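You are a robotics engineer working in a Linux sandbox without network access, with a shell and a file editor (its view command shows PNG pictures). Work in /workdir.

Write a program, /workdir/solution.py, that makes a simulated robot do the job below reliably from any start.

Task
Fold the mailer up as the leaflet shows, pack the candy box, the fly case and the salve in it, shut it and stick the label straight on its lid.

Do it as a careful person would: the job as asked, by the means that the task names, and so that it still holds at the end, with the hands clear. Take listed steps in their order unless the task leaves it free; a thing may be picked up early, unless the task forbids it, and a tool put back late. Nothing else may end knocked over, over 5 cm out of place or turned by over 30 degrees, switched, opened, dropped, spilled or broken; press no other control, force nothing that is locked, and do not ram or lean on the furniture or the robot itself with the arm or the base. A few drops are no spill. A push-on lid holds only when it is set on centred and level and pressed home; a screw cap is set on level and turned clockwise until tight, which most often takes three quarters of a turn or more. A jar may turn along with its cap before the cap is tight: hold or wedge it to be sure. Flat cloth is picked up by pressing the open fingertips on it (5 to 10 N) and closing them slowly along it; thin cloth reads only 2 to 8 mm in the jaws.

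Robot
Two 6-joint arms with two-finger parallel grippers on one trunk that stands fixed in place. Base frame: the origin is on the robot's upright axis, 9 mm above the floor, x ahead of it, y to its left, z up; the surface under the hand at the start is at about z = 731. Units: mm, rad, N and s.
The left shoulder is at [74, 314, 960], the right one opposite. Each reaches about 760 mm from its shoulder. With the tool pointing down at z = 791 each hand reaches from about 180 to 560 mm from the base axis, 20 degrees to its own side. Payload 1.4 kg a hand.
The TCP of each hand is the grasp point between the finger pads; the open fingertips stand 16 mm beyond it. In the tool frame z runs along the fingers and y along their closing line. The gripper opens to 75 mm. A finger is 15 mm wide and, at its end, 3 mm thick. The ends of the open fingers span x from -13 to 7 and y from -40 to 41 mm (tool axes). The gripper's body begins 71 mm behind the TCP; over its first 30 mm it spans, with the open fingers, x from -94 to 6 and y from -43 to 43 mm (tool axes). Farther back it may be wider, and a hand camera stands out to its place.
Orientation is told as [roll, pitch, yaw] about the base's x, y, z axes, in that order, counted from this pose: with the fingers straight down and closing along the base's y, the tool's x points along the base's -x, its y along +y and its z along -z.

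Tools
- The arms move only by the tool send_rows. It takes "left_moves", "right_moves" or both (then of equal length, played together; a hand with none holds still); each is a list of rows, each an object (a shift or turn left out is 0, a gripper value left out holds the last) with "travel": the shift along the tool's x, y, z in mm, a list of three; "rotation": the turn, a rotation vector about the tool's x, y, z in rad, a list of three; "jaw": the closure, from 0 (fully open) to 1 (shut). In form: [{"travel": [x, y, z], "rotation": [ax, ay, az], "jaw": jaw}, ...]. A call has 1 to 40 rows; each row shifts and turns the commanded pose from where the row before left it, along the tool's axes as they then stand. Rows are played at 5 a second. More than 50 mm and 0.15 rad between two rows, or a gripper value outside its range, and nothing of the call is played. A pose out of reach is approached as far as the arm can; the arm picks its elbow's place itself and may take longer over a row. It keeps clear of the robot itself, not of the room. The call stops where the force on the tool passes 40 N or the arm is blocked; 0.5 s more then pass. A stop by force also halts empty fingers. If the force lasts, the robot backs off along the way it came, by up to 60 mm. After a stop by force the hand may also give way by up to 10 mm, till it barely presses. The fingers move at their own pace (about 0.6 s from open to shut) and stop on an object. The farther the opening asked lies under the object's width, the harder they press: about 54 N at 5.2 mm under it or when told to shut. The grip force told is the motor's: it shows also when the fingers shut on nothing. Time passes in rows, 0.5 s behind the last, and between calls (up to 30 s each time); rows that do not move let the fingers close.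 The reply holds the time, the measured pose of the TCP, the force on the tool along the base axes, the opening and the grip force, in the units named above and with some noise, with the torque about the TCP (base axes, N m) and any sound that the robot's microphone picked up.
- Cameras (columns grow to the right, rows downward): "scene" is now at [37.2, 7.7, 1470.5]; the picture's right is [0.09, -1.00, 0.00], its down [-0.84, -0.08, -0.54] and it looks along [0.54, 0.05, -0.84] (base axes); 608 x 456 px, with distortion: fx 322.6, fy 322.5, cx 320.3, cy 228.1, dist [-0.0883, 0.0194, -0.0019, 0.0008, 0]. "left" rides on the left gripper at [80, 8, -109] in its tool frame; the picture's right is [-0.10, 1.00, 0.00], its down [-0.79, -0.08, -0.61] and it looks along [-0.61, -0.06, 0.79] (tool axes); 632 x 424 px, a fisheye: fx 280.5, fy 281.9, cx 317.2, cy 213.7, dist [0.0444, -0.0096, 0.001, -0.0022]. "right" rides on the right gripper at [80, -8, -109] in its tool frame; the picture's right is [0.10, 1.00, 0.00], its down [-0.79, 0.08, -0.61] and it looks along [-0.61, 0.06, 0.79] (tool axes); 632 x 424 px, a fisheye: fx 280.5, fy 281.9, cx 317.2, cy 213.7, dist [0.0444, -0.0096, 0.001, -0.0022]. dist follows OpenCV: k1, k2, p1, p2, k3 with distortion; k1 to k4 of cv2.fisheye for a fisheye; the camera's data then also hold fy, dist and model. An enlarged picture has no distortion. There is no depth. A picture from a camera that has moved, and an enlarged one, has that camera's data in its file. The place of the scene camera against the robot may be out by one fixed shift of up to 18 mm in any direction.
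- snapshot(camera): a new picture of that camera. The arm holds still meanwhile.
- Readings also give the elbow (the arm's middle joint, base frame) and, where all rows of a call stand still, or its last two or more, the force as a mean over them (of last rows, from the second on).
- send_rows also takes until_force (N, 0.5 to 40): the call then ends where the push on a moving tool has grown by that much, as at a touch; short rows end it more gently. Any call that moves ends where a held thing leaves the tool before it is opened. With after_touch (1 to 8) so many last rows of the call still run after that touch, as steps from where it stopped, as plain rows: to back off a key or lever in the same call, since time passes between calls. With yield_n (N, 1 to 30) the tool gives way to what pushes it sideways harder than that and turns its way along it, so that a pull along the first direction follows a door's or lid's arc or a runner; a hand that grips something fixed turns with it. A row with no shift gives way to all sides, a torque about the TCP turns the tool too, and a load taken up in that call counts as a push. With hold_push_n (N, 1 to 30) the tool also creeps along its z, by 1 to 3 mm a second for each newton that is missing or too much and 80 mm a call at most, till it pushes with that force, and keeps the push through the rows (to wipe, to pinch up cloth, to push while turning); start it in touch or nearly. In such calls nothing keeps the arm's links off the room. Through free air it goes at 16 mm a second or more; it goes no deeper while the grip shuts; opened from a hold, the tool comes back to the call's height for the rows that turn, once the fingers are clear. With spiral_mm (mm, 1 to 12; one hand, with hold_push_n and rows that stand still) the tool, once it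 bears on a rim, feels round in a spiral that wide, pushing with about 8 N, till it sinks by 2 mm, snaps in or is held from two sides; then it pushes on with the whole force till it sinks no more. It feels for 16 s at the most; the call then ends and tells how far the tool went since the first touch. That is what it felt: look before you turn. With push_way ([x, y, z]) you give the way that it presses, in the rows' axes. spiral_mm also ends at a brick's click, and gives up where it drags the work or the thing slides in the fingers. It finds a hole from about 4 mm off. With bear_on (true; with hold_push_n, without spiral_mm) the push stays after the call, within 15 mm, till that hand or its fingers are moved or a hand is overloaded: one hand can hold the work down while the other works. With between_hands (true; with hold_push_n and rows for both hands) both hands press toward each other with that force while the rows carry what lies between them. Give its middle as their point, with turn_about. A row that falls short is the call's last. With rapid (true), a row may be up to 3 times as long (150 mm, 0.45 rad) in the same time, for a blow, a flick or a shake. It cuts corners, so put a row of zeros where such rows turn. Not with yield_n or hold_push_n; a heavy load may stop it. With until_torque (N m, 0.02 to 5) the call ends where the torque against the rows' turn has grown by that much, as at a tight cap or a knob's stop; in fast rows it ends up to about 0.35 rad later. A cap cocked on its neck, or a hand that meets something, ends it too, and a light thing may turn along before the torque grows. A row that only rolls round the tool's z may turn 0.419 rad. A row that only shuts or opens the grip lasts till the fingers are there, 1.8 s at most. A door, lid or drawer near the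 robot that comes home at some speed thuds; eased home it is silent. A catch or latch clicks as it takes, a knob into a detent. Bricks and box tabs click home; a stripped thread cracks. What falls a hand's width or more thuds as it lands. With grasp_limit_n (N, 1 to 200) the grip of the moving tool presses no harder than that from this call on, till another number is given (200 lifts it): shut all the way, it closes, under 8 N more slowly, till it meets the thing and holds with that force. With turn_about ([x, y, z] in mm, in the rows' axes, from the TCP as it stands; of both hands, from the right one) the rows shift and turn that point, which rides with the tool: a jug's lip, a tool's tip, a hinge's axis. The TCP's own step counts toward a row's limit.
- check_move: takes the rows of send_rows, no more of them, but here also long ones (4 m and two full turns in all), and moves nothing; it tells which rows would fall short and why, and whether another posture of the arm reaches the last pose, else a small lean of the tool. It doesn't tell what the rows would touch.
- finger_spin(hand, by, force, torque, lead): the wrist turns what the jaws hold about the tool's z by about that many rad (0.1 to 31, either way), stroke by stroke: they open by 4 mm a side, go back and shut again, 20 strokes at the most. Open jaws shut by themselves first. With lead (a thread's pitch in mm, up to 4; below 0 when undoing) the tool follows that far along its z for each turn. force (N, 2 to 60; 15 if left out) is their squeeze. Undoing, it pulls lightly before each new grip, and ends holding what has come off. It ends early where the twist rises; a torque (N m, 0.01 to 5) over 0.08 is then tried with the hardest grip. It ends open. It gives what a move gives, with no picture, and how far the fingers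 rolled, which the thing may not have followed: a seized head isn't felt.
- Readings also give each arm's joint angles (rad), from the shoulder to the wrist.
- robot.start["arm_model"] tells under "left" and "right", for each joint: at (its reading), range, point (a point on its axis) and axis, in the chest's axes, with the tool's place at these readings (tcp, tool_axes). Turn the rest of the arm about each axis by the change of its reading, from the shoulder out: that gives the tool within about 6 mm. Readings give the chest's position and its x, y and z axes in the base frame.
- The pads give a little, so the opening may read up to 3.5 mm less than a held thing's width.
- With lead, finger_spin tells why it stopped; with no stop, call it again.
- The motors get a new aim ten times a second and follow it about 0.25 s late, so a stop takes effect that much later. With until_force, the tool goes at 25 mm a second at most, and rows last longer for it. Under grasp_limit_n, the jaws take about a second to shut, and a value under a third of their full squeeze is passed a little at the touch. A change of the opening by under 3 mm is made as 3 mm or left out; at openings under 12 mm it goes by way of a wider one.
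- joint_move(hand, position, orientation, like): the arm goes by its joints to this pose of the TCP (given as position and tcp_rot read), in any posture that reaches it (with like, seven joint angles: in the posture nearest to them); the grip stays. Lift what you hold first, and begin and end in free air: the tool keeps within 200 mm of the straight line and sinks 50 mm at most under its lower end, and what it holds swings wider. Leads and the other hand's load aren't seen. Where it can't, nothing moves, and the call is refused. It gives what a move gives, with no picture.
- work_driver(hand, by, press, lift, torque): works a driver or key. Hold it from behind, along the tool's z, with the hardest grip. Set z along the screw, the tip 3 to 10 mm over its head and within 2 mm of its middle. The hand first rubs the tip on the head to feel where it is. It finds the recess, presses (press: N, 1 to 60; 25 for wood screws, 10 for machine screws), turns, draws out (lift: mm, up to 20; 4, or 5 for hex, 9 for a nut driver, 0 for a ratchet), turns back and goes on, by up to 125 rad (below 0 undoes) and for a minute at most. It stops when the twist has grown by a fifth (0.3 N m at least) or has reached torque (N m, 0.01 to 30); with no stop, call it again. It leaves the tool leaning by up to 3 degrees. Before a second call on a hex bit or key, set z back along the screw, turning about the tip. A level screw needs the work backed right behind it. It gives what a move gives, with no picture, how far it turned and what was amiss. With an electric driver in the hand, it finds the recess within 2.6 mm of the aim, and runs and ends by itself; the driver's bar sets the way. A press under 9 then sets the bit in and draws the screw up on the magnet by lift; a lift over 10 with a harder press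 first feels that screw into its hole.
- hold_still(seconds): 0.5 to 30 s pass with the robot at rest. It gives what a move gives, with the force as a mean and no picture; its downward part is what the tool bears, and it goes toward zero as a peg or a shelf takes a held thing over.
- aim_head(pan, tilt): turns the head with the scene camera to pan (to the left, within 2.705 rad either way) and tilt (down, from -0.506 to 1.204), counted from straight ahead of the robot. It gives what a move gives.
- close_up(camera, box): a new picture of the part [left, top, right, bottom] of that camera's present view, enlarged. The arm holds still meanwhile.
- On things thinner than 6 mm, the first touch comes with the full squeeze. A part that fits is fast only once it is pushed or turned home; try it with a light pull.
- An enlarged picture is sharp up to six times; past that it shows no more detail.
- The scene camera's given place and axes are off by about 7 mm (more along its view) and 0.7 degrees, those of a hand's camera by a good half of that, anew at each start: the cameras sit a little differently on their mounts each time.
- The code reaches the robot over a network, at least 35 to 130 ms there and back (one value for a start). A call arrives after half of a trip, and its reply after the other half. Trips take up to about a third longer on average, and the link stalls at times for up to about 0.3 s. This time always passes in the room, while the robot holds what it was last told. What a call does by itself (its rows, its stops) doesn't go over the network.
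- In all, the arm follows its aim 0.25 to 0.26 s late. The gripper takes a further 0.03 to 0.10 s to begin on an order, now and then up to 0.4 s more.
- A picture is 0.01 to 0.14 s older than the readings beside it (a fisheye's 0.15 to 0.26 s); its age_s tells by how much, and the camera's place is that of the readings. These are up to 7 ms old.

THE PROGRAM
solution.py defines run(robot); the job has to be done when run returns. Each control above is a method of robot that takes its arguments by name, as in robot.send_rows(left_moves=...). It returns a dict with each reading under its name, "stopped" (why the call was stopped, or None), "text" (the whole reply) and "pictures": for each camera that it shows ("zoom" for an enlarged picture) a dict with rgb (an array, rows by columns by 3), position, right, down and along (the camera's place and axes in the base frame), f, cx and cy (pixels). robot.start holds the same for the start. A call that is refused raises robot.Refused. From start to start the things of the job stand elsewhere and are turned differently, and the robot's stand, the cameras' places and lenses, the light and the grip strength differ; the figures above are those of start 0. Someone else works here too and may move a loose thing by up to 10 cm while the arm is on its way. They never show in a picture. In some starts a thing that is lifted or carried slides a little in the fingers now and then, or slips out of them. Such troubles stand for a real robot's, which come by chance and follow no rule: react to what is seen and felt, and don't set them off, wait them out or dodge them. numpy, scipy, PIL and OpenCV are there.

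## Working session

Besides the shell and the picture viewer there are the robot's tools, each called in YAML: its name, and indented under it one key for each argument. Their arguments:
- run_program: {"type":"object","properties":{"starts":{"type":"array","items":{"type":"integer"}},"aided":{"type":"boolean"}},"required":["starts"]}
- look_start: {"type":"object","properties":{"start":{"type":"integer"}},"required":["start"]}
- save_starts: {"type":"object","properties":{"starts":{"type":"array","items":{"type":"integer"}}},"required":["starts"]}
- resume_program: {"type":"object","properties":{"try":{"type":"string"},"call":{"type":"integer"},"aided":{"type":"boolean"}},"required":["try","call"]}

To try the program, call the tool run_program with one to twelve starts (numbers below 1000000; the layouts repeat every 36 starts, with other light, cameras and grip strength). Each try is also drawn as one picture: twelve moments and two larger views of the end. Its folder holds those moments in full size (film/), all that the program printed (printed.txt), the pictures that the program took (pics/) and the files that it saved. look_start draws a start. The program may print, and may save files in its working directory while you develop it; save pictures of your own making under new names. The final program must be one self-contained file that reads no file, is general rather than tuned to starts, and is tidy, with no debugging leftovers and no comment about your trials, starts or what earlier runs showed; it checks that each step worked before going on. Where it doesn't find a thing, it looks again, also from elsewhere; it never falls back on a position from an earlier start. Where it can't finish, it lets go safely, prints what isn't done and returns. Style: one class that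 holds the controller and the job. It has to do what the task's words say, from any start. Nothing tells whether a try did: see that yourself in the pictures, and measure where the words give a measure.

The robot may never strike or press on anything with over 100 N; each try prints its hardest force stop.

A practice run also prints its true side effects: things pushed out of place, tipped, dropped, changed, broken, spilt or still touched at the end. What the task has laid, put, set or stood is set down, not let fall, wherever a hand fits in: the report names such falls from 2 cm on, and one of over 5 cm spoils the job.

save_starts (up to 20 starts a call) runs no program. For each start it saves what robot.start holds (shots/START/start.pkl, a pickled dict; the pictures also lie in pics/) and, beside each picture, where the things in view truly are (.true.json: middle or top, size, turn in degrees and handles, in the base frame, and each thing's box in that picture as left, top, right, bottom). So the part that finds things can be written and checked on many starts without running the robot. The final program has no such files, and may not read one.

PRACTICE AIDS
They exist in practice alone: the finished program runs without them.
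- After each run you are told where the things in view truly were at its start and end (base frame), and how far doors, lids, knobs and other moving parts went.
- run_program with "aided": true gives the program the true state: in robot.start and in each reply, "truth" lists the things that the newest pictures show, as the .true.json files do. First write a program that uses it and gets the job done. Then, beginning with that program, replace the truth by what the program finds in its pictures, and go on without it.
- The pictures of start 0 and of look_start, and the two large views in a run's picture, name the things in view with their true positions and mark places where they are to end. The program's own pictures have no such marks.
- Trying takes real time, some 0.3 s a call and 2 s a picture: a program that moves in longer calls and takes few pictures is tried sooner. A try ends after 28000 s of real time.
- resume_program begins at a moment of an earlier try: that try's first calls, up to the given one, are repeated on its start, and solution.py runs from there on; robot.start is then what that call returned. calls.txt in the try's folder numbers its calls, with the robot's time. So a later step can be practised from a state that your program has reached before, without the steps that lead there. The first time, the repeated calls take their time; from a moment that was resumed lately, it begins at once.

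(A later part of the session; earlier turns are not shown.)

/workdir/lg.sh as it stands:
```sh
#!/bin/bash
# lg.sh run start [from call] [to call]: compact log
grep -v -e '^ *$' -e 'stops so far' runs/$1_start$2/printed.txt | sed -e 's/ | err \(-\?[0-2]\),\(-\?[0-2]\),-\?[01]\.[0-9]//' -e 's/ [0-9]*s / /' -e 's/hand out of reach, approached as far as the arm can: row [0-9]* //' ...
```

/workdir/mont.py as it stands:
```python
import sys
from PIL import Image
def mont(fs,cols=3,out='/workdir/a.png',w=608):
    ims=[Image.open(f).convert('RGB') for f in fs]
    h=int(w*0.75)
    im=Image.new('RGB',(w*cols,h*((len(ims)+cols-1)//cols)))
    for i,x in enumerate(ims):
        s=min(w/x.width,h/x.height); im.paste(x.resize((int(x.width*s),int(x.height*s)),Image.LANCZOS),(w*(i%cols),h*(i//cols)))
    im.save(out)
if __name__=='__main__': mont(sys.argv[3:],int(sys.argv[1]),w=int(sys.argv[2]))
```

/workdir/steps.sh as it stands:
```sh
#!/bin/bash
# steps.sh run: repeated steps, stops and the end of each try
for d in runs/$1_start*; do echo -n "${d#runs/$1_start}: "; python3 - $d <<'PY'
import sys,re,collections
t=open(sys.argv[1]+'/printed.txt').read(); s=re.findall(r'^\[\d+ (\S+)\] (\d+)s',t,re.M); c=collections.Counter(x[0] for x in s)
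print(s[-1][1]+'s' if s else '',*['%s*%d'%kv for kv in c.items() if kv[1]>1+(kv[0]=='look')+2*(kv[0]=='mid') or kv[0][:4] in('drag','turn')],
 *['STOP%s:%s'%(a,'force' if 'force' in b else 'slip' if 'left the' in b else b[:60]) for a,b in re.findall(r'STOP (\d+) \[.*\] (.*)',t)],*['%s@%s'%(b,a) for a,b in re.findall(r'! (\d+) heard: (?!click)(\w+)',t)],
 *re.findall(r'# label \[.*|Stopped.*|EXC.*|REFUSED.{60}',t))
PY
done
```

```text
truly, at the start (base frame, mm): mailer middle [359.0, -144.0, 738.0], turned 32.0 degrees; candy box middle [579.0, 345.0, 745.0], turned 101.0 degrees; mailer inside top [357.0, -140.0, 740.0], turned 32.0 degrees; fly case middle [452.0, 378.0, 745.0], turned 75.0 degrees; salve middle [391.0, 224.0, 745.0], turned 124.0 degrees; label middle [237.0, -380.0, 812.0], turned -90.0 degrees; mailer back wall middle [316.0, -75.0, 738.0], turned to -0.0 degrees (shut 90.0, open 0.0); mailer left back ear middle [221.0, -137.0, 738.0], turned to 0.0 degrees (shut 90.0, open 0.0); mailer lid middle [274.0, -9.0, 738.0], turned to -0.0 degrees (shut 90.0, open 0.0); mailer left outer wall middle [255.0, -209.0, 738.0], turned to -0.0 degrees (shut 90.0, open 0.0); mailer front wall middle [401.0, -211.0, 738.0], turned to 0.0 degrees (shut 90.0, open 0.0); mailer right back ear middle [412.0, -17.0, 738.0], turned to 0.0 degrees (shut 90.0, open 0.0); mailer right outer wall middle [462.0, -78.0, 738.0], turned to -0.0 degrees (shut 90.0, open 0.0); mailer left lid wing middle [186.0, -63.0, 738.0], turned to 0.0 degrees (shut 90.0, open 0.0); mailer left wall top middle [228.0, -226.0, 738.0], turned to -0.0 degrees (shut 90.0, open 0.0); mailer left front ear middle [306.0, -270.0, 738.0], turned to -0.0 degrees (shut 90.0, open 0.0)
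truly, at the end (base frame, mm): mailer middle [452.0, 42.0, 738.0], turned -92.0 degrees; fly case middle [456.0, 48.0, 765.0], turned 89.0 degrees; label middle [452.0, 17.0, 796.0], turned -93.0 degrees; label feeder middle [282.0, -379.0, 774.0], turned -90.0 degrees; mailer left wall top middle [454.0, 132.0, 797.0], turned to 84.6 degrees (shut 90.0, open 0.0); mailer left front ear middle [425.0, 132.0, 766.0], turned to 89.4 degrees (shut 90.0, open 0.0); mailer left outer wall middle [454.0, 135.0, 768.0], turned to 89.5 degrees (shut 90.0, open 0.0); mailer left inner wall middle [454.0, 128.0, 769.0], turned to 94.7 degrees (shut 90.0, open 0.0); mailer left lid wing middle [455.0, 121.0, 773.0], turned to 96.2 degrees (shut 90.0, open 0.0); mailer right wall top middle [449.0, -49.0, 796.0], turned to 88.0 degrees (shut 90.0, open 0.0); mailer right front ear middle [420.0, -48.0, 766.0], turned to 89.4 degrees (shut 90.0, open 0.0); mailer front wall middle [400.0, 43.0, 767.0], turned to 89.3 degrees (shut 90.0, open 0.0)
truly, parts that move: mailer back wall turns from 90 (shut) to 0 (open) degrees: -0 at the start, -0.1 to 152.3 on the way, 91.2 at the end; mailer left back ear turns from 90 (shut) to 0 (open) degrees: 0 at the start, -20.3 to 155.5 on the way, 89.5 at the end; mailer lid turns from 90 (shut) to 0 (open) degrees: -0 at the start, -4.5 to 91.5 on the way, 91.5 at the end; mailer left outer wall turns from 90 (shut) to 0 (open) degrees: -0 at the start, -0 to 90.5 on the way, 89.5 at the end; mailer front wall turns from 90 (shut) to 0 (open) degrees: 0 at the start, 0 to 145.3 on the way, 89.3 at the end; mailer right back ear turns from 90 (shut) to 0 (open) degrees: 0 at the start, -43.7 to 150 on the way, 89.5 at the end; mailer right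 outer wall turns from 90 (shut) to 0 (open) degrees: -0 at the start, -0 to 90.5 on the way, 89.5 at the end; mailer left lid wing turns from 90 (shut) to 0 (open) degrees: 0 at the start, -1.2 to 163.6 on the way, 96.2 at the end

start 90: the program ran to its end; ended at 1489 s after 893 calls; force stops 0; side effects: none; picture: runs/095_start90/film.png
truly, at the start (base frame, mm): mailer middle [539.0, -32.0, 743.0], turned 137.0 degrees; candy box middle [462.0, 242.0, 750.0], turned 107.0 degrees; mailer inside top [536.0, -35.0, 744.0], turned 137.0 degrees; fly case middle [342.0, 308.0, 750.0], turned 84.0 degrees; salve middle [438.0, 392.0, 750.0], turned -99.0 degrees; label middle [260.0, -344.0, 816.0], turned -90.0 degrees; mailer right lid wing middle [355.0, -78.0, 743.0], turned to 0.0 degrees (shut 90.0, open 0.0); mailer right back ear middle [403.0, -13.0, 743.0], turned to 0.0 degrees (shut 90.0, open 0.0); mailer lid middle [430.0, -149.0, 743.0], turned to -0.0 degrees (shut 90.0, open 0.0); mailer tuck flap middle [378.0, -203.0, 743.0], turned to -0.0 degrees (shut 90.0, open 0.0); mailer right inner wall middle [403.0, 95.0, 743.0], turned to -0.0 degrees (shut 90.0, open 0.0); mailer back wall middle [484.0, -91.0, 743.0], turned to -0.0 degrees (shut 90.0, open 0.0); mailer right wall top middle [426.0, 74.0, 743.0], turned to -0.0 degrees (shut 90.0, open 0.0); mailer right outer wall middle [450.0, 52.0, 743.0], turned to -0.0 degrees (shut 90.0, open 0.0); mailer right front ear middle [512.0, 102.0, 743.0], turned to -0.0 degrees (shut 90.0, open 0.0); mailer left lid wing middle [505.0, -219.0, 743.0], turned to 0.0 degrees (shut 90.0, open 0.0)
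truly, at the end (base frame, mm): mailer middle [446.0, 42.0, 743.0], turned -93.0 degrees; fly case middle [454.0, 45.0, 770.0], turned 89.0 degrees; label middle [446.0, 18.0, 800.0], turned -94.0 degrees; label feeder middle [306.0, -335.0, 779.0], turned -92.0 degrees; mailer left wall top middle [451.0, 132.0, 801.0], turned to 85.7 degrees (shut 90.0, open 0.0); mailer left front ear middle [422.0, 134.0, 771.0], turned to 89.4 degrees (shut 90.0, open 0.0); mailer left outer wall middle [451.0, 135.0, 772.0], turned to 89.5 degrees (shut 90.0, open 0.0); mailer left inner wall middle [451.0, 128.0, 773.0], turned to 93.6 degrees (shut 90.0, open 0.0); mailer left lid wing middle [452.0, 121.0, 777.0], turned to 96.6 degrees (shut 90.0, open 0.0); mailer front wall middle [394.0, 45.0, 771.0], turned to 89.3 degrees (shut 90.0, open 0.0); mailer tuck flap middle [397.0, 45.0, 771.0], turned to 88.0 degrees (shut 90.0, open 0.0); mailer right wall top middle [441.0, -48.0, 801.0], turned to 88.8 degrees (shut 90.0, open 0.0)
truly, parts that move: mailer right lid wing turns from 90 (shut) to 0 (open) degrees: 0 at the start, -13.1 to 172 on the way, 101.1 at the end; mailer right back ear turns from 90 (shut) to 0 (open) degrees: 0 at the start, -38.7 to 164 on the way, 89.5 at the end; mailer lid turns from 90 (shut) to 0 (open) degrees: -0 at the start, -4 to 91.5 on the way, 91.5 at the end; mailer tuck flap turns from 90 (shut) to 0 (open) degrees: -0 at the start, -0 to 108.2 on the way, 88 at the end; mailer right inner wall turns from 90 (shut) to 0 (open) degrees: -0 at the start, -1.5 to 123 on the way, 90.5 at the end; mailer back wall turns from 90 (shut) to 0 (open) degrees: -0 at the start, -0.1 to 150.9 on the way, 91.2 at the end; mailer right wall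 top turns from 90 (shut) to 0 (open) degrees: -0 at the start, -0 to 94.4 on the way, 88.8 at the end; mailer right outer wall turns from 90 (shut) to 0 (open) degrees: -0 at the start, -0 to 90.5 on the way, 89.5 at the end

start 96: the program ran to its end; ended at 1413 s after 858 calls; force stops 0; side effects: none; picture: runs/095_start96/film.png
truly, at the start (base frame, mm): mailer middle [486.0, -141.0, 745.0], turned 122.0 degrees; candy box middle [474.0, 316.0, 752.0], turned 177.0 degrees; mailer inside top [483.0, -143.0, 747.0], turned 122.0 degrees; fly case middle [572.0, 164.0, 752.0], turned -65.0 degrees; salve middle [572.0, 287.0, 752.0], turned 165.0 degrees; label middle [425.0, -437.0, 819.0], turned -78.0 degrees; mailer right lid wing middle [296.0, -137.0, 745.0], turned to 0.0 degrees (shut 90.0, open 0.0); mailer right back ear middle [360.0, -87.0, 745.0], turned to 0.0 degrees (shut 90.0, open 0.0); mailer lid middle [350.0, -225.0, 745.0], turned to -0.0 degrees (shut 90.0, open 0.0); mailer tuck flap middle [286.0, -264.0, 745.0], turned to -0.0 degrees (shut 90.0, open 0.0); mailer back wall middle [418.0, -184.0, 745.0], turned to -0.0 degrees (shut 90.0, open 0.0); mailer right outer wall middle [422.0, -37.0, 745.0], turned to -0.0 degrees (shut 90.0, open 0.0); mailer right wall top middle [405.0, -10.0, 745.0], turned to -0.0 degrees (shut 90.0, open 0.0); mailer right inner wall middle [389.0, 17.0, 745.0], turned to -0.0 degrees (shut 90.0, open 0.0); mailer left lid wing middle [404.0, -313.0, 745.0], turned to 0.0 degrees (shut 90.0, open 0.0); mailer left back ear middle [478.0, -279.0, 745.0], turned to 0.0 degrees (shut 90.0, open 0.0)
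truly, at the end (base frame, mm): mailer middle [436.0, 53.0, 745.0], turned -87.0 degrees; fly case middle [441.0, 58.0, 772.0], turned -85.0 degrees; salve middle [444.0, 97.0, 755.0], turned 50.0 degrees; label middle [438.0, 31.0, 803.0], turned -87.0 degrees; label feeder middle [470.0, -428.0, 781.0], turned -78.0 degrees; mailer left wall top middle [430.0, 143.0, 804.0], turned to 85.4 degrees (shut 90.0, open 0.0); mailer left front ear middle [401.0, 142.0, 773.0], turned to 89.4 degrees (shut 90.0, open 0.0); mailer left outer wall middle [430.0, 147.0, 775.0], turned to 89.5 degrees (shut 90.0, open 0.0); mailer left inner wall middle [431.0, 140.0, 776.0], turned to 93.9 degrees (shut 90.0, open 0.0); mailer left lid wing middle [432.0, 133.0, 780.0], turned to 97.3 degrees (shut 90.0, open 0.0); mailer front wall middle [384.0, 50.0, 774.0], turned to 89.3 degrees (shut 90.0, open 0.0); mailer tuck flap middle [387.0, 51.0, 773.0], turned to 88.1 degrees (shut 90.0, open 0.0); mailer lid middle [436.0, 53.0, 801.0], turned to 91.5 degrees (shut 90.0, open 0.0)
truly, parts that move: mailer right lid wing turns from 90 (shut) to 0 (open) degrees: 0 at the start, -13.8 to 171.4 on the way, 100.3 at the end; mailer right back ear turns from 90 (shut) to 0 (open) degrees: 0 at the start, -35.4 to 171.9 on the way, 89.5 at the end; mailer lid turns from 90 (shut) to 0 (open) degrees: -0 at the start, -3.7 to 91.5 on the way, 91.5 at the end; mailer tuck flap turns from 90 (shut) to 0 (open) degrees: -0 at the start, -0.4 to 116.1 on the way, 88.1 at the end; mailer back wall turns from 90 (shut) to 0 (open) degrees: -0 at the start, -0.1 to 150.2 on the way, 91.2 at the end; mailer right outer wall turns from 90 (shut) to 0 (open) degrees: -0 at the start, -0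 to 90.5 on the way, 89.5 at the end; mailer right wall top turns from 90 (shut) to 0 (open) degrees: -0 at the start, -0 to 93.1 on the way, 87.8 at the end; mailer right inner wall turns from 90 (shut) to 0 (open) degrees: -0 at the start, -0.1 to 135.7 on the way, 91.5 at the end

start 100: the program ran to its end; ended at 1552 s after 935 calls; force stops 0; side effects: none; picture: runs/095_start100/film.png
truly, at the start (base frame, mm): mailer middle [503.0, 26.0, 742.0], turned 27.0 degrees; candy box middle [338.0, 345.0, 749.0], turned -98.0 degrees; mailer inside top [501.0, 30.0, 743.0], turned 27.0 degrees; fly case middle [410.0, 492.0, 749.0], turned 44.0 degrees; salve middle [227.0, 289.0, 749.0], turned -144.0 degrees; label middle [399.0, -206.0, 815.0], turned -120.0 degrees; mailer left inner wall middle [337.0, -59.0, 742.0], turned to -0.0 degrees (shut 90.0, open 0.0); mailer left wall top middle [365.0, -44.0, 742.0], turned to -0.0 degrees (shut 90.0, open 0.0); mailer left back ear middle [366.0, 45.0, 742.0], turned to 0.0 degrees (shut 90.0, open 0.0); mailer left outer wall middle [393.0, -30.0, 742.0], turned to -0.0 degrees (shut 90.0, open 0.0); mailer left lid wing middle [338.0, 122.0, 742.0], turned to 0.0 degrees (shut 90.0, open 0.0); mailer left front ear middle [438.0, -95.0, 742.0], turned to -0.0 degrees (shut 90.0, open 0.0); mailer tuck flap middle [396.0, 235.0, 742.0], turned to -0.0 degrees (shut 90.0, open 0.0); mailer back wall middle [466.0, 98.0, 742.0], turned to -0.0 degrees (shut 90.0, open 0.0); mailer lid middle [430.0, 168.0, 742.0], turned to -0.0 degrees (shut 90.0, open 0.0); label feeder middle [438.0, -229.0, 778.0], turned -120.0 degrees
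truly, at the end (base frame, mm): mailer middle [409.0, 76.0, 742.0], turned -97.0 degrees; fly case middle [416.0, 72.0, 769.0], turned -96.0 degrees; label middle [407.0, 53.0, 799.0], turned -97.0 degrees; label feeder middle [438.0, -229.0, 778.0], turned -120.0 degrees; mailer left wall top middle [421.0, 165.0, 800.0], turned to 80.7 degrees (shut 90.0, open 0.0); mailer left front ear middle [392.0, 169.0, 770.0], turned to 89.4 degrees (shut 90.0, open 0.0); mailer left outer wall middle [421.0, 168.0, 771.0], turned to 89.6 degrees (shut 90.0, open 0.0); mailer left inner wall middle [420.0, 161.0, 773.0], turned to 98.5 degrees (shut 90.0, open 0.0); mailer left lid wing middle [420.0, 154.0, 776.0], turned to 97.1 degrees (shut 90.0, open 0.0); mailer leaflet middle [593.0, 488.0, 873.0], turned -89.0 degrees; mailer front wall middle [358.0, 82.0, 770.0], turned to 89.3 degrees (shut 90.0, open 0.0); mailer tuck flap middle [361.0, 82.0, 770.0], turned to 88.1 degrees (shut 90.0, open 0.0); mailer lid middle [410.0, 76.0, 797.0], turned to 91.5 degrees (shut 90.0, open 0.0)
truly, parts that move: mailer left inner wall turns from 90 (shut) to 0 (open) degrees: -0 at the start, -0.1 to 123.5 on the way, 98.5 at the end; mailer left wall top turns from 90 (shut) to 0 (open) degrees: -0 at the start, -0 to 94.9 on the way, 80.7 at the end; mailer left back ear turns from 90 (shut) to 0 (open) degrees: 0 at the start, -14.9 to 157 on the way, 89.5 at the end; mailer left outer wall turns from 90 (shut) to 0 (open) degrees: -0 at the start, -0.2 to 90.5 on the way, 89.6 at the end; mailer left lid wing turns from 90 (shut) to 0 (open) degrees: 0 at the start, -0.7 to 165.5 on the way, 97.1 at the end; mailer left front ear turns from 90 (shut) to 0 (open) degrees: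 -0 at the start, -30.9 to 153.6 on the way, 89.4 at the end; mailer tuck flap turns from 90 (shut) to 0 (open) degrees: -0 at the start, -0.1 to 111.6 on the way, 88.1 at the end; mailer back wall turns from 90 (shut) to 0 (open) degrees: -0 at the start, -0.1 to 149.6 on the way, 91.2 at the end

start 68: the program ran to its end; ended at 1322 s after 778 calls; force stops 1, the hardest at 40 N; side effects: none; picture: runs/095_start68/film.png
truly, at the start (base frame, mm): mailer middle [426.0, 133.0, 743.0], turned -141.0 degrees; candy box middle [563.0, 441.0, 750.0], turned -130.0 degrees; mailer inside top [428.0, 130.0, 744.0], turned -141.0 degrees; fly case middle [404.0, 411.0, 750.0], turned 117.0 degrees; salve middle [510.0, 342.0, 750.0], turned -152.0 degrees; label middle [483.0, -214.0, 817.0], turned -112.0 degrees; mailer right inner wall middle [280.0, 17.0, 743.0], turned to 0.0 degrees (shut 90.0, open 0.0); mailer right wall top middle [305.0, 36.0, 743.0], turned to -0.0 degrees (shut 90.0, open 0.0); mailer right outer wall middle [330.0, 57.0, 743.0], turned to -0.0 degrees (shut 90.0, open 0.0); mailer right back ear middle [387.0, 1.0, 743.0], turned to 0.0 degrees (shut 90.0, open 0.0); mailer right front ear middle [288.0, 125.0, 743.0], turned to -0.0 degrees (shut 90.0, open 0.0); mailer right lid wing middle [445.0, -56.0, 743.0], turned to 0.0 degrees (shut 90.0, open 0.0); mailer back wall middle [476.0, 70.0, 743.0], turned to -0.0 degrees (shut 90.0, open 0.0); mailer front wall middle [375.0, 196.0, 743.0], turned to 0.0 degrees (shut 90.0, open 0.0); mailer lid middle [525.0, 9.0, 743.0], turned to -0.0 degrees (shut 90.0, open 0.0); mailer tuck flap middle [572.0, -50.0, 743.0], turned to -0.0 degrees (shut 90.0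, open 0.0)
truly, at the end (base frame, mm): mailer middle [441.0, 70.0, 743.0], turned -92.0 degrees; candy box middle [451.0, 43.0, 753.0], turned 88.0 degrees; fly case middle [446.0, 71.0, 770.0], turned 90.0 degrees; label middle [439.0, 48.0, 800.0], turned -91.0 degrees; mailer left wall top middle [444.0, 161.0, 801.0], turned to 84.5 degrees (shut 90.0, open 0.0); mailer left front ear middle [414.0, 161.0, 771.0], turned to 89.4 degrees (shut 90.0, open 0.0); mailer left outer wall middle [444.0, 164.0, 772.0], turned to 89.5 degrees (shut 90.0, open 0.0); mailer left inner wall middle [443.0, 157.0, 773.0], turned to 94.7 degrees (shut 90.0, open 0.0); mailer left lid wing middle [444.0, 150.0, 778.0], turned to 95.1 degrees (shut 90.0, open 0.0); label feeder middle [525.0, -231.0, 779.0], turned -112.0 degrees; mailer front wall middle [389.0, 72.0, 772.0], turned to 89.3 degrees (shut 90.0, open 0.0); mailer tuck flap middle [392.0, 72.0, 771.0], turned to 88.0 degrees (shut 90.0, open 0.0); mailer lid middle [441.0, 70.0, 799.0], turned to 91.5 degrees (shut 90.0, open 0.0)
truly, parts that move: mailer right inner wall turns from 90 (shut) to 0 (open) degrees: 0 at the start, -1.1 to 122.6 on the way, 92.1 at the end; mailer right wall top turns from 90 (shut) to 0 (open) degrees: -0 at the start, -0 to 93.9 on the way, 87.2 at the end; mailer right outer wall turns from 90 (shut) to 0 (open) degrees: -0 at the start, -0 to 90.5 on the way, 89.5 at the end; mailer right back ear turns from 90 (shut) to 0 (open) degrees: 0 at the start, -34.1 to 153.4 on the way, 89.5 at the end; mailer right front ear turns from 90 (shut) to 0 (open) degrees: -0 at the start, -27.9 to 163.8 on the way, 89.4 at the end; mailer right lid wing turns from 90 (shut) to 0 (open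) degrees: 0 at the start, -13.8 to 161 on the way, 94.7 at the end; mailer back wall turns from 90 (shut) to 0 (open) degrees: -0 at the start, -0.1 to 149.8 on the way, 91.2 at the end; mailer front wall turns from 90 (shut) to 0 (open) degrees: 0 at the start, 0 to 146.9 on the way, 89.3 at the end

start 74: the program ran to its end; ended at 1484 s after 847 calls; force stops 0; side effects: none; picture: runs/095_start74/film.png
truly, at the start (base frame, mm): mailer middle [307.0, 38.0, 747.0], turned -93.0 degrees; candy box middle [430.0, 409.0, 754.0], turned -62.0 degrees; mailer inside top [311.0, 38.0, 748.0], turned -93.0 degrees; fly case middle [444.0, 262.0, 754.0], turned -171.0 degrees; salve middle [282.0, 352.0, 754.0], turned -90.0 degrees; label middle [338.0, -286.0, 820.0], turned -66.0 degrees; mailer front wall middle [227.0, 42.0, 747.0], turned to 0.0 degrees (shut 90.0, open 0.0); mailer right front ear middle [223.0, -70.0, 747.0], turned to -0.0 degrees (shut 90.0, open 0.0); mailer right outer wall middle [302.0, -84.0, 747.0], turned to -0.0 degrees (shut 90.0, open 0.0); mailer right wall top middle [301.0, -116.0, 747.0], turned to -0.0 degrees (shut 90.0, open 0.0); mailer back wall middle [388.0, 35.0, 747.0], turned to -0.0 degrees (shut 90.0, open 0.0); mailer left inner wall middle [316.0, 224.0, 747.0], turned to -0.0 degrees (shut 90.0, open 0.0); mailer right back ear middle [381.0, -78.0, 747.0], turned to 0.0 degrees (shut 90.0, open 0.0); mailer right inner wall middle [299.0, -148.0, 747.0], turned to -0.0 degrees (shut 90.0, open 0.0); mailer left wall top middle [314.0, 193.0, 747.0], turned to -0.0 degrees (shut 90.0, open 0.0); mailer left front ear middle [233.0, 154.0, 747.0], turned to -0.0 degrees (shut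 90.0, open 0.0)
truly, at the end (base frame, mm): mailer middle [421.0, 79.0, 747.0], turned -96.0 degrees; candy box middle [429.0, 55.0, 757.0], turned -98.0 degrees; mailer inside top [424.0, 79.0, 748.0], turned -96.0 degrees; fly case middle [422.0, 80.0, 774.0], turned 85.0 degrees; salve middle [435.0, 121.0, 757.0], turned -124.0 degrees; label middle [416.0, 56.0, 804.0], turned -96.0 degrees; label feeder middle [380.0, -267.0, 783.0], turned -66.0 degrees; mailer left wall top middle [431.0, 169.0, 805.0], turned to 83.3 degrees (shut 90.0, open 0.0); mailer left front ear middle [401.0, 172.0, 774.0], turned to 89.4 degrees (shut 90.0, open 0.0); mailer left outer wall middle [431.0, 172.0, 776.0], turned to 89.6 degrees (shut 90.0, open 0.0); mailer left inner wall middle [430.0, 165.0, 777.0], turned to 95.9 degrees (shut 90.0, open 0.0); mailer left lid wing middle [431.0, 158.0, 781.0], turned to 97.1 degrees (shut 90.0, open 0.0); mailer leaflet middle [593.0, 483.0, 878.0], turned -82.0 degrees; mailer front wall middle [369.0, 85.0, 775.0], turned to 89.3 degrees (shut 90.0, open 0.0); mailer tuck flap middle [372.0, 85.0, 774.0], turned to 88.0 degrees (shut 90.0, open 0.0); mailer lid middle [421.0, 79.0, 802.0], turned to 91.5 degrees (shut 90.0, open 0.0)
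truly, parts that move: mailer front wall turns from 90 (shut) to 0 (open) degrees: 0 at the start, 0 to 146.8 on the way, 89.3 at the end; mailer right front ear turns from 90 (shut) to 0 (open) degrees: -0 at the start, -27.9 to 162.6 on the way, 89.4 at the end; mailer right outer wall turns from 90 (shut) to 0 (open) degrees: -0 at the start, -0 to 90.5 on the way, 89.5 at the end; mailer right wall top turns from 90 (shut) to 0 (open) degrees: -0 at the start, -1.6 to 94.8 on the way, 87.4 at the end; mailer back wall turns from 90 (shut) to 0 (open) degrees: -0 at the start, -0.1 to 150.5 on the way, 91.2 at the end; mailer left inner wall turns from 90 (shut) to 0 (open) degrees: -0 at the start, -0 to 131.2 on the way, 95.9 at the end; mailer right back ear turns from 90 (shut) to 0 (open) degrees: 0 at the start, -36.8 to 153.1 on the way, 89.5 at the end; mailer right inner wall turns from 90 (shut) to 0 (open) degrees: -0 at the start, -0.7 to 131 on the way, 91.9 at the end

start 80: the program ran to its end; ended at 1380 s after 800 calls; force stops 0; side effects: none; picture: runs/095_start80/film.png
truly, at the start (base frame, mm): mailer middle [342.0, 111.0, 733.0], turned -113.0 degrees; candy box middle [226.0, 449.0, 740.0], turned -177.0 degrees; mailer inside top [346.0, 109.0, 734.0], turned -113.0 degrees; fly case middle [357.0, 449.0, 740.0], turned 23.0 degrees; salve middle [232.0, 308.0, 740.0], turned -109.0 degrees; label middle [431.0, -226.0, 806.0], turned -121.0 degrees; mailer right outer wall middle [294.0, -1.0, 733.0], turned to -0.0 degrees (shut 90.0, open 0.0); mailer right front ear middle [225.0, 39.0, 733.0], turned to -0.0 degrees (shut 90.0, open 0.0); mailer right wall top middle [281.0, -31.0, 733.0], turned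 to -0.0 degrees (shut 90.0, open 0.0); mailer right inner wall middle [268.0, -60.0, 733.0], turned to -0.0 degrees (shut 90.0, open 0.0); mailer right back ear middle [370.0, -24.0, 733.0], turned to 0.0 degrees (shut 90.0, open 0.0); mailer front wall middle [269.0, 143.0, 733.0], turned to 0.0 degrees (shut 90.0, open 0.0); mailer back wall middle [416.0, 79.0, 733.0], turned to -0.0 degrees (shut 90.0, open 0.0); mailer right lid wing middle [448.0, -47.0, 733.0], turned to 0.0 degrees (shut 90.0, open 0.0); mailer lid middle [489.0, 48.0, 733.0], turned to -0.0 degrees (shut 90.0, open 0.0); mailer left front ear middle [315.0, 246.0, 733.0], turned to -0.0 degrees (shut 90.0, open 0.0)
truly, at the end (base frame, mm): mailer middle [431.0, 50.0, 733.0], turned -92.0 degrees; fly case middle [438.0, 49.0, 760.0], turned -90.0 degrees; label middle [434.0, 29.0, 790.0], turned -92.0 degrees; label feeder middle [470.0, -250.0, 769.0], turned -121.0 degrees; mailer leaflet middle [564.0, 507.0, 864.0], turned -82.0 degrees; mailer left wall top middle [435.0, 140.0, 791.0], turned to 81.2 degrees (shut 90.0, open 0.0); mailer left front ear middle [406.0, 141.0, 760.0], turned to 89.4 degrees (shut 90.0, open 0.0); mailer left outer wall middle [435.0, 143.0, 762.0], turned to 89.6 degrees (shut 90.0, open 0.0); mailer left inner wall middle [435.0, 136.0, 763.0], turned to 98.0 degrees (shut 90.0, open 0.0); mailer left lid wing middle [436.0, 128.0, 767.0], turned to 99.3 degrees (shut 90.0, open 0.0); mailer front wall middle [379.0, 52.0, 761.0], turned to 89.3 degrees (shut 90.0, open 0.0); mailer tuck flap middle [382.0, 52.0, 760.0], turned to 88.1 degrees (shut 90.0, open 0.0); mailer lid middle [432.0, 50.0, 788.0], turned to 91.5 degrees (shut 90.0, open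 0.0)
truly, parts that move: mailer right outer wall turns from 90 (shut) to 0 (open) degrees: -0 at the start, -0 to 90.5 on the way, 89.5 at the end; mailer right front ear turns from 90 (shut) to 0 (open) degrees: -0 at the start, -27.9 to 161 on the way, 89.4 at the end; mailer right wall top turns from 90 (shut) to 0 (open) degrees: -0 at the start, -0 to 94.4 on the way, 90.6 at the end; mailer right inner wall turns from 90 (shut) to 0 (open) degrees: -0 at the start, -0 to 122.3 on the way, 88.7 at the end; mailer right back ear turns from 90 (shut) to 0 (open) degrees: 0 at the start, -32.2 to 154.4 on the way, 89.5 at the end; mailer front wall turns from 90 (shut) to 0 (open) degrees: 0 at the start, 0 to 146.9 on the way, 89.3 at the end; mailer back wall turns from 90 (shut) to 0 (open) degrees: -0 at the start, -0.1 to 149.4 on the way, 91.2 at the end; mailer right lid wing turns from 90 (shut) to 0 (open) degrees: 0 at the start, -15.1 to 164.5 on the way, 96.7 at the end

start 46: the program ran to its end; ended at 1400 s after 843 calls; force stops 0; side effects: none; picture: runs/095_start46/film.png
truly, at the start (base frame, mm): mailer middle [273.0, -8.0, 732.0], turned -99.0 degrees; candy box middle [415.0, 274.0, 739.0], turned -145.0 degrees; mailer inside top [277.0, -8.0, 734.0], turned -99.0 degrees; fly case middle [414.0, 445.0, 739.0], turned 19.0 degrees; salve middle [239.0, 427.0, 739.0], turned 33.0 degrees; label middle [474.0, -291.0, 806.0], turned -68.0 degrees; mailer back wall middle [352.0, -20.0, 732.0], turned to -0.0 degrees (shut 90.0, open 0.0); mailer front wall middle [193.0, 4.0, 732.0], turned to 0.0 degrees (shut 90.0, open 0.0); mailer right outer wall middle [254.0, -129.0, 732.0], turned to -0.0 degrees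 (shut 90.0, open 0.0); mailer left outer wall middle [291.0, 113.0, 732.0], turned to -0.0 degrees (shut 90.0, open 0.0); mailer right back ear middle [334.0, -131.0, 732.0], turned to 0.0 degrees (shut 90.0, open 0.0); mailer left back ear middle [368.0, 91.0, 732.0], turned to 0.0 degrees (shut 90.0, open 0.0); mailer right front ear middle [177.0, -107.0, 732.0], turned to -0.0 degrees (shut 90.0, open 0.0); mailer left front ear middle [211.0, 115.0, 732.0], turned to -0.0 degrees (shut 90.0, open 0.0); mailer right wall top middle [249.0, -161.0, 732.0], turned to -0.0 degrees (shut 90.0, open 0.0); mailer lid middle [430.0, -32.0, 732.0], turned to -0.0 degrees (shut 90.0, open 0.0)
truly, at the end (base frame, mm): mailer middle [433.0, 31.0, 732.0], turned -88.0 degrees; fly case middle [441.0, 28.0, 759.0], turned -87.0 degrees; label middle [438.0, 8.0, 790.0], turned -89.0 degrees; label feeder middle [517.0, -274.0, 768.0], turned -68.0 degrees; mailer leaflet middle [585.0, 424.0, 864.0], turned -88.0 degrees; mailer left wall top middle [430.0, 121.0, 791.0], turned to 82.1 degrees (shut 90.0, open 0.0); mailer left front ear middle [400.0, 120.0, 760.0], turned to 89.4 degrees (shut 90.0, open 0.0); mailer left outer wall middle [429.0, 125.0, 762.0], turned to 89.6 degrees (shut 90.0, open 0.0); mailer left inner wall middle [430.0, 117.0, 763.0], turned to 97.2 degrees (shut 90.0, open 0.0); mailer left lid wing middle [431.0, 110.0, 767.0], turned to 97.4 degrees (shut 90.0, open 0.0); mailer right wall top middle [436.0, -59.0, 791.0], turned to 89.3 degrees (shut 90.0, open 0.0); mailer right front ear middle [407.0, -60.0, 760.0], turned to 89.4 degrees (shut 90.0, open 0.0)
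truly, parts that move: mailer back wall turns from 90 (shut) to 0 (open) degrees: -0 at the start, -0 to 155 on the way, 91.2 at the end; mailer front wall turns from 90 (shut) to 0 (open) degrees: 0 at the start, 0 to 150.4 on the way, 89.3 at the end; mailer right outer wall turns from 90 (shut) to 0 (open) degrees: -0 at the start, -0 to 90.5 on the way, 89.5 at the end; mailer left outer wall turns from 90 (shut) to 0 (open) degrees: -0 at the start, -0 to 90.5 on the way, 89.6 at the end; mailer right back ear turns from 90 (shut) to 0 (open) degrees: 0 at the start, -53.2 to 172 on the way, 89.5 at the end; mailer left back ear turns from 90 (shut) to 0 (open) degrees: 0 at the start, -25.4 to 172 on the way, 89.5 at the end; mailer right front ear turns from 90 (shut) to 0 (open) degrees: -0 at the start, -42.1 to 157.7 on the way, 89.4 at the end; mailer left front ear turns from 90 (shut) to 0 (open) degrees: -0 at the start, -42.1 to 154.4 on the way, 89.4 at the end

start 98: the program ran to its end; ended at 1463 s after 840 calls; force stops 2, the hardest at 40 N; side effects: none; picture: runs/095_start98/film.png
truly, at the start (base frame, mm): mailer middle [377.0, 163.0, 743.0], turned -93.0 degrees; candy box middle [338.0, 628.0, 750.0], turned 91.0 degrees; mailer inside top [381.0, 163.0, 745.0], turned -93.0 degrees; fly case middle [291.0, 487.0, 750.0], turned -102.0 degrees; salve middle [198.0, 473.0, 750.0], turned -144.0 degrees; label middle [434.0, -160.0, 817.0], turned -63.0 degrees; mailer right front ear middle [292.0, 55.0, 743.0], turned to -0.0 degrees (shut 90.0, open 0.0); mailer left inner wall middle [387.0, 349.0, 743.0], turned to -0.0 degrees (shut 90.0, open 0.0); mailer left wall top middle [385.0, 317.0, 743.0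], turned to -0.0 degrees (shut 90.0, open 0.0); mailer right wall top middle [368.0, 8.0, 743.0], turned to -0.0 degrees (shut 90.0, open 0.0); mailer right inner wall middle [367.0, -23.0, 743.0], turned to -0.0 degrees (shut 90.0, open 0.0); mailer right outer wall middle [370.0, 40.0, 743.0], turned to -0.0 degrees (shut 90.0, open 0.0); mailer left front ear middle [304.0, 279.0, 743.0], turned to -0.0 degrees (shut 90.0, open 0.0); mailer left outer wall middle [384.0, 285.0, 743.0], turned to -0.0 degrees (shut 90.0, open 0.0); mailer front wall middle [297.0, 167.0, 743.0], turned to 0.0 degrees (shut 90.0, open 0.0); mailer left back ear middle [462.0, 271.0, 743.0], turned to 0.0 degrees (shut 90.0, open 0.0)
truly, at the end (base frame, mm): mailer middle [387.0, 72.0, 743.0], turned -86.0 degrees; candy box middle [405.0, 45.0, 753.0], turned -85.0 degrees; fly case middle [396.0, 72.0, 770.0], turned 96.0 degrees; salve middle [395.0, 115.0, 753.0], turned 160.0 degrees; label middle [434.0, -160.0, 817.0], turned -63.0 degrees; mailer left wall top middle [381.0, 162.0, 802.0], turned to 80.1 degrees (shut 90.0, open 0.0); mailer left lid wing middle [379.0, 151.0, 814.0], turned to 96.6 degrees (shut 90.0, open 0.0); mailer left front ear middle [353.0, 160.0, 771.0], turned to 89.5 degrees (shut 90.0, open 0.0); mailer left outer wall middle [381.0, 165.0, 772.0], turned to 89.6 degrees (shut 90.0, open 0.0); mailer left inner wall middle [381.0, 158.0, 774.0], turned to 99.1 degrees (shut 90.0, open 0.0); mailer tuck flap middle [333.0, 68.0, 850.0], turned to 57.2 degrees (shut 90.0, open 0.0); mailer leaflet middle [534.0, 611.0, 874.0], turned -81.0 degrees; mailer lid middle [397.0, 73.0, 830.0], turned to 53.1 degrees (shut 90.0, open 0.0); label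 feeder middle [475.0, -140.0, 779.0], turned -63.0 degrees; mailer front wall middle [336.0, 69.0, 772.0], turned to 90.6 degrees (shut 90.0, open 0.0); mailer back wall middle [438.0, 76.0, 772.0], turned to 91.2 degrees (shut 90.0, open 0.0)
truly, parts that move: mailer right front ear turns from 90 (shut) to 0 (open) degrees: -0 at the start, -24.4 to 158.3 on the way, 89.5 at the end; mailer left inner wall turns from 90 (shut) to 0 (open) degrees: -0 at the start, -0 to 134.1 on the way, 99.1 at the end; mailer left wall top turns from 90 (shut) to 0 (open) degrees: -0 at the start, -0 to 95.2 on the way, 80.1 at the end; mailer right wall top turns from 90 (shut) to 0 (open) degrees: -0 at the start, -0.4 to 97 on the way, 91.3 at the end; mailer right inner wall turns from 90 (shut) to 0 (open) degrees: -0 at the start, -10.4 to 110.2 on the way, 88 at the end; mailer right outer wall turns from 90 (shut) to 0 (open) degrees: -0 at the start, -0 to 90.5 on the way, 89.5 at the end; mailer left front ear turns from 90 (shut) to 0 (open) degrees: -0 at the start, -24.4 to 154 on the way, 89.5 at the end; mailer left outer wall turns from 90 (shut) to 0 (open) degrees: -0 at the start, -0.2 to 90.5 on the way, 89.6 at the end
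```

```bash
cd /workdir && ./steps.sh 095; ./lg.sh 095 98 660; for s in 128 77 68; do echo == $s; ./lg.sh 095 $s | grep -B1 -A1 'STOP.*force'; done
```

```text
100: 1552s slide*13 shift*5 pack_s*2 drag_f*1 STOP459:slip STOP470:slip # label [ -2.  -22.7  60. ] 0.3
120: 1414s slide*8 shift*2 drag_c*1 # label [ -1.4 -24.5  60. ] -2.1
128: 1681s drag_c*4 slide*10 shift*5 mid*4 pack_c*4 drag_s*1 STOP397:force STOP594:slip STOP598:slip STOP689:slip STOP735:stopped in row 31 (left hand): the arm was blocked (forearm  # label [ -3.3 -23.7  60. ] 2.5
46: 1400s slide*2 shift*4 drag_c*1 drag_f*1 STOP338:slip # label [  1.8 -23.1  60. ] -1.8
68: 1322s slide*4 shift*2 drag_c*1 STOP301:force STOP355:slip # label [ -3.6 -22.5  60. ] 0.1
74: 1484s drag_f*1 slide*6 shift*3 drag_c*1 # label [ -4.  -24.3  60. ] 0.3
77: 1434s drag_s*1 slide*10 shift*2 pack_c*2 STOP152:force STOP391:force # label [ -3.8 -22.3  60. ] 0.5
80: 1380s slide*2 shift*5 drag_c*1 # label [  1.1 -21.1  60. ] 0.5
90: 1489s slide*10 shift*2 raise_inner_r*2 drag_c*1 pack_f*2 STOP706:slip # label [ -0.3 -24.3  60. ] -0.6
94: 1476s slide*14 shift*2 drag_c*1 drag_f*1 STOP495:slip # label [ -2.6 -22.1  60. ] 0.9
96: 1413s drag_f*1 slide*9 shift*2 mid*4 pack_s*2 STOP644:slip # label [ -1.2 -22.6  60. ] 0.2
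98: 1456s shift*5 seat_tab_r*2 press_top_r_2*2 drag_s*1 shut_lid*4 STOP498:force STOP831:force Stopped, as the lid does not shut. Not done: shutting the lid, sticking the label on.
[665 shift] Lt=84~90 Li=95~90 at 409,88,5
[690 fold_wing_l] Lw=97~98 at 408,90,5
[697 shift] at 416,135,13
  ! 701 left (row 3: the arm would meet the robot's body; short by 29.0 mm and 0.105 rad)
[724 fold_wing_r] Lt=81~90 Li=98~90 Rw~96 at 427,139,13
[731 shift] Lt=80~90 Li=99~90 at 423,79,3
[745 fold_tuck] lid~12 tuck=59~56 Lt=80~90 Li=99~90 at 418,80,2
[770 shut_lid] lid~57 tuck=49~47 Lt=80~90 Li=99~90 at 445,68,-14
[794 shut_lid] lid=53~56 Lt=80~90 Li=99~90 Lw=97~77 Rw~89 at 414,75,-2
[819 shut_lid] tuck=48~64 Lt=80~90 Li=99~90 Lw=97~74 at 378,71,4
  STOP 831 ['steer_tuck:1600', 'go:835', 'move:715', 'play:1847'] stopped in row 6 (right hand): the force on the tool passed its limit at 40 N (the readings are from aft
[837 shut_lid] tuck=57~64 Lt=80~90 Li=99~90 Lw=97~73 at 377,71,4
Stopped, as the lid does not shut. Not done: shutting the lid, sticking the label on.
== 128
[382 nudge_walls_l] F~91 B~89 at 417,65,6
  STOP 397 ['pull_side:1252', 'go:835', 'move:715', 'play:1847'] stopped in row 1 (right hand): the force on the tool passed its limit at 40 N (the readings are from afte
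[403 pull_side_l] Lo=44~43 Li=19~31 at 418,57,7
== 77
  # stroke right 0 5 (50, 25, 12)
  STOP 152 ['slide:1393', 'rub:876', 'move:715', 'play:1847'] stopped in row 3 (left hand): the force on the tool passed its limit at 46 N (the readings are from after th
[158 slide] Lw=-30~-0 at 329,5,87
--
[377 nudge_walls_l] F~86 B~91 Li=63~72 Lw=-16~-0 at 440,29,3
  STOP 391 ['pull_side:1251', 'go:835', 'move:715', 'play:1847'] stopped in row 2 (left hand): the force on the tool passed its limit at 40 N (the readings are from after
[397 pull_side_l] Lo=45~42 Lt=10~0 Li=23~40 Lw=-16~-0 at 442,-1,3
== 68
[286 nudge_walls_l] F=88~87 B~90 at 420,78,-4
  STOP 301 ['pull_side:1252', 'go:835', 'move:715', 'play:1847'] stopped in row 1 (right hand): the force on the tool passed its limit at 40 N (the readings are from afte
[307 pull_side_l] Lo=44~42 Li=24~33 at 420,64,-3
```

```bash
cd /workdir && awk '$1>=746 && $1<=795' runs/095_start98/trace.txt | cut -c1-200; rm -f a.png; python3 mont.py 2 600 runs/095_start98/v_745_*.png runs/095_start98/v_770_*.png runs/095_start98/v_794_*.png runs/095_start98/v_819_*.png
```

```text
746 steer_tuck:13 R 18,172,148 e -2,2,-2 F -6,-1,-2 w0.0 | 
747 steer_tuck:13 R 74,108,93 e 2,0,1 F 0,2,2 w0.0 | 
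748 steer_tuck:14 L -38,112,218 e 2,2,-2 F -5,1,-2 w29.6 | 
749 fork:6 L 25,26,182 e 2,-1,-1 F -2,1,-0 w65.7  R 73,108,93 e 1,0,1 F 0,-0,2 w0.0 | 
750 settle:9 L 21,27,182 e -2,0,-1 F 1,0,-1 w65.7 | 
751 settle:9 L 23,26,184 e 1,-1,1 F -2,1,-1 w65.7 | 
752 settle:9 L 24,27,183 e 1,0,-0 F 3,0,1 w65.7 | 
753 settle:9 L 21,27,182 e -2,1,-1 F 0,0,-0 w65.7 | 
754 fork:6 L 24,28,156 e 7,2,-0 F 5,1,2 w65.7  R 73,108,93 e 1,0,1 F -0,2,2 w0.0 | lid=10 tuck=62
755 fork:6 L -7,12,137 e 11,2,5 F 4,-0,2 w53.2  R 73,108,93 e 1,0,1 F 0,0,1 w0.0 | lid=26 tuck=84
756 fork:6 L -18,7,121 e 14,4,6 F 4,-1,2 w52.8  R 73,108,93 e 1,0,1 F 0,2,1 w0.0 | lid=36 tuck=94
757 steer_tuck:21 R 87,17,59 e 19,25,17 F -7,10,12 w0.0 | 
758 steer_tuck:22 R 88,17,61 e 28,25,19 F 4,3,8 w0.0 | 
759 fork:6 L -22,4,111 e 12,5,4 F 4,-0,2 w50.2  R 89,17,64 e 29,25,22 F -1,7,10 w0.0 | lid=42 tuck=102 y=80
760 fork:6 L -17,2,109 e 15,5,5 F 1,0,2 w50.2  R 92,16,66 e 32,24,24 F 5,4,7 w0.0 | tuck=103 x=438 y=76 yaw=-4
761 fork:6 L -9,-0,110 e 21,4,9 F 0,0,5 w50.2  R 89,17,64 e 29,25,22 F 2,8,9 w0.0 | lid=45 x=448 y=72 yaw=-9
762 fork:6 L -14,-2,100 e 17,3,4 F -4,0,2 w50.2  R 90,16,67 e 30,24,25 F 3,6,10 w0.0 | lid=52 tuck=101 x=452 yaw=-11
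763 fork:6 L -13,-2,86 e 25,5,8 F 0,0,4 w53.2  R 83,13,65 e 23,21,23 F 1,7,8 w0.0 | lid=62 tuck=95 x=458 y=69 yaw=-13
764 steer_tuck:27 L -49,-7,69 e -6,4,-10 F -5,1,2 w44.5  R 71,17,74 e -4,-13,14 F -1,-4,3 w0.0 | lid=84 tuck=58 x=455
765 steer_tuck:29 R 29,191,138 e -1,1,-2 F 4,-1,-0 w0.0 | 
766 shut_lid:6 L -47,-12,69 e 3,-5,4 F -2,1,9 w44.1 | lid=86 tuck=44
768 shut_lid:8 L -92,193,144 e -1,0,-1 F -4,-2,-1 w44.5 | lid=53
769 withdraw:4 L -166,325,242 e 0,-1,-1 F -2,-1,-4 w44.5  R -198,473,244 e -2,-1,1 F -4,-2,-4 w0.0 | F=91 tuck=49
771 steer_tuck:13 R 19,171,149 e -1,1,-1 F -2,0,-0 w0.0 | 
772 steer_tuck:13 R 68,111,86 e -4,3,-6 F -4,1,1 w0.0 | 
773 steer_tuck:14 L -39,111,217 e 1,1,-3 F -1,-0,-1 w44.5 | 
774 fork:6 L -43,9,134 e -2,1,-1 F 0,0,2 w56.2  R 68,110,85 e -4,2,-7 F -2,1,1 w0.0 | 
775 settle:9 L -42,8,133 e -1,-0,-2 F -7,1,-1 w56.2 | 
776 settle:9 L -41,9,136 e 0,1,1 F 1,-0,-1 w56.2 | 
777 settle:9 L -41,8,135 e 0,-0,-0 F -2,0,1 w56.2 | 
778 fork:6 L -41,8,105 e 3,1,0 F 1,-0,2 w56.2  R 68,110,85 e -4,2,-7 F -3,1,0 w0.0 | lid=58
779 fork:6 L -42,5,99 e -0,4,-4 F 5,-0,0 w53.2  R 68,110,85 e -4,2,-7 F -4,1,1 w0.0 | lid=62 tuck=56
780 fork:6 L -38,5,97 e 3,5,-4 F 5,-0,-0 w53.2  R 68,110,85 e -4,2,-7 F -3,2,0 w0.0 | lid=66 tuck=58
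781 steer_tuck:21 R 91,15,59 e 23,23,17 F -10,11,14 w0.0 | 
782 steer_tuck:22 R 90,15,62 e 30,23,20 F 2,5,10 w0.0 | 
783 fork:6 L -32,2,104 e 2,3,-3 F -5,0,1 w50.2  R 95,15,66 e 35,23,24 F 2,8,9 w0.0 | 
784 fork:6 L -14,-0,104 e 18,3,0 F -1,-0,-0 w50.2  R 95,13,68 e 35,21,26 F 5,6,9 w0.0 | lid=71
785 fork:6 L -2,1,108 e 28,6,7 F 2,0,1 w50.2  R 94,13,69 e 34,21,27 F 5,9,11 w0.0 | lid=68
786 fork:6 L -1,1,106 e 30,6,11 F 3,-1,-1 w50.2  R 93,13,68 e 33,21,26 F 6,6,10 w0.0 | lid=69
787 fork:6 L -3,-1,95 e 35,6,17 F 4,0,-0 w53.2  R 90,14,66 e 30,22,24 F 2,9,11 w0.0 | lid=80
788 steer_tuck:27 L -42,-6,74 e 1,5,-4 F -0,2,2 w44.1  R 72,17,76 e -3,-13,16 F 6,-6,2 w0.0 | lid=85 tuck=55 x=427 y=76 yaw=-2
789 steer_tuck:29 R 30,190,139 e -0,0,-1 F 5,-1,-1 w0.0 | 
790 shut_lid:6 L -41,-0,67 e 8,7,2 F -2,3,9 w44.1 | tuck=46
792 shut_lid:8 L -92,192,144 e -1,-0,-1 F -1,-0,0 w44.1 | x=424
793 withdraw:4 L -277,274,244 e 0,-1,1 F 0,0,-2 w44.1  R -90,502,240 e -1,-1,-3 F -0,-2,-2 w0.0 | lid=53 tuck=48
795 steer_tuck:13 R 17,171,146 e -3,1,-4 F -6,2,-0 w0.0 | 
```

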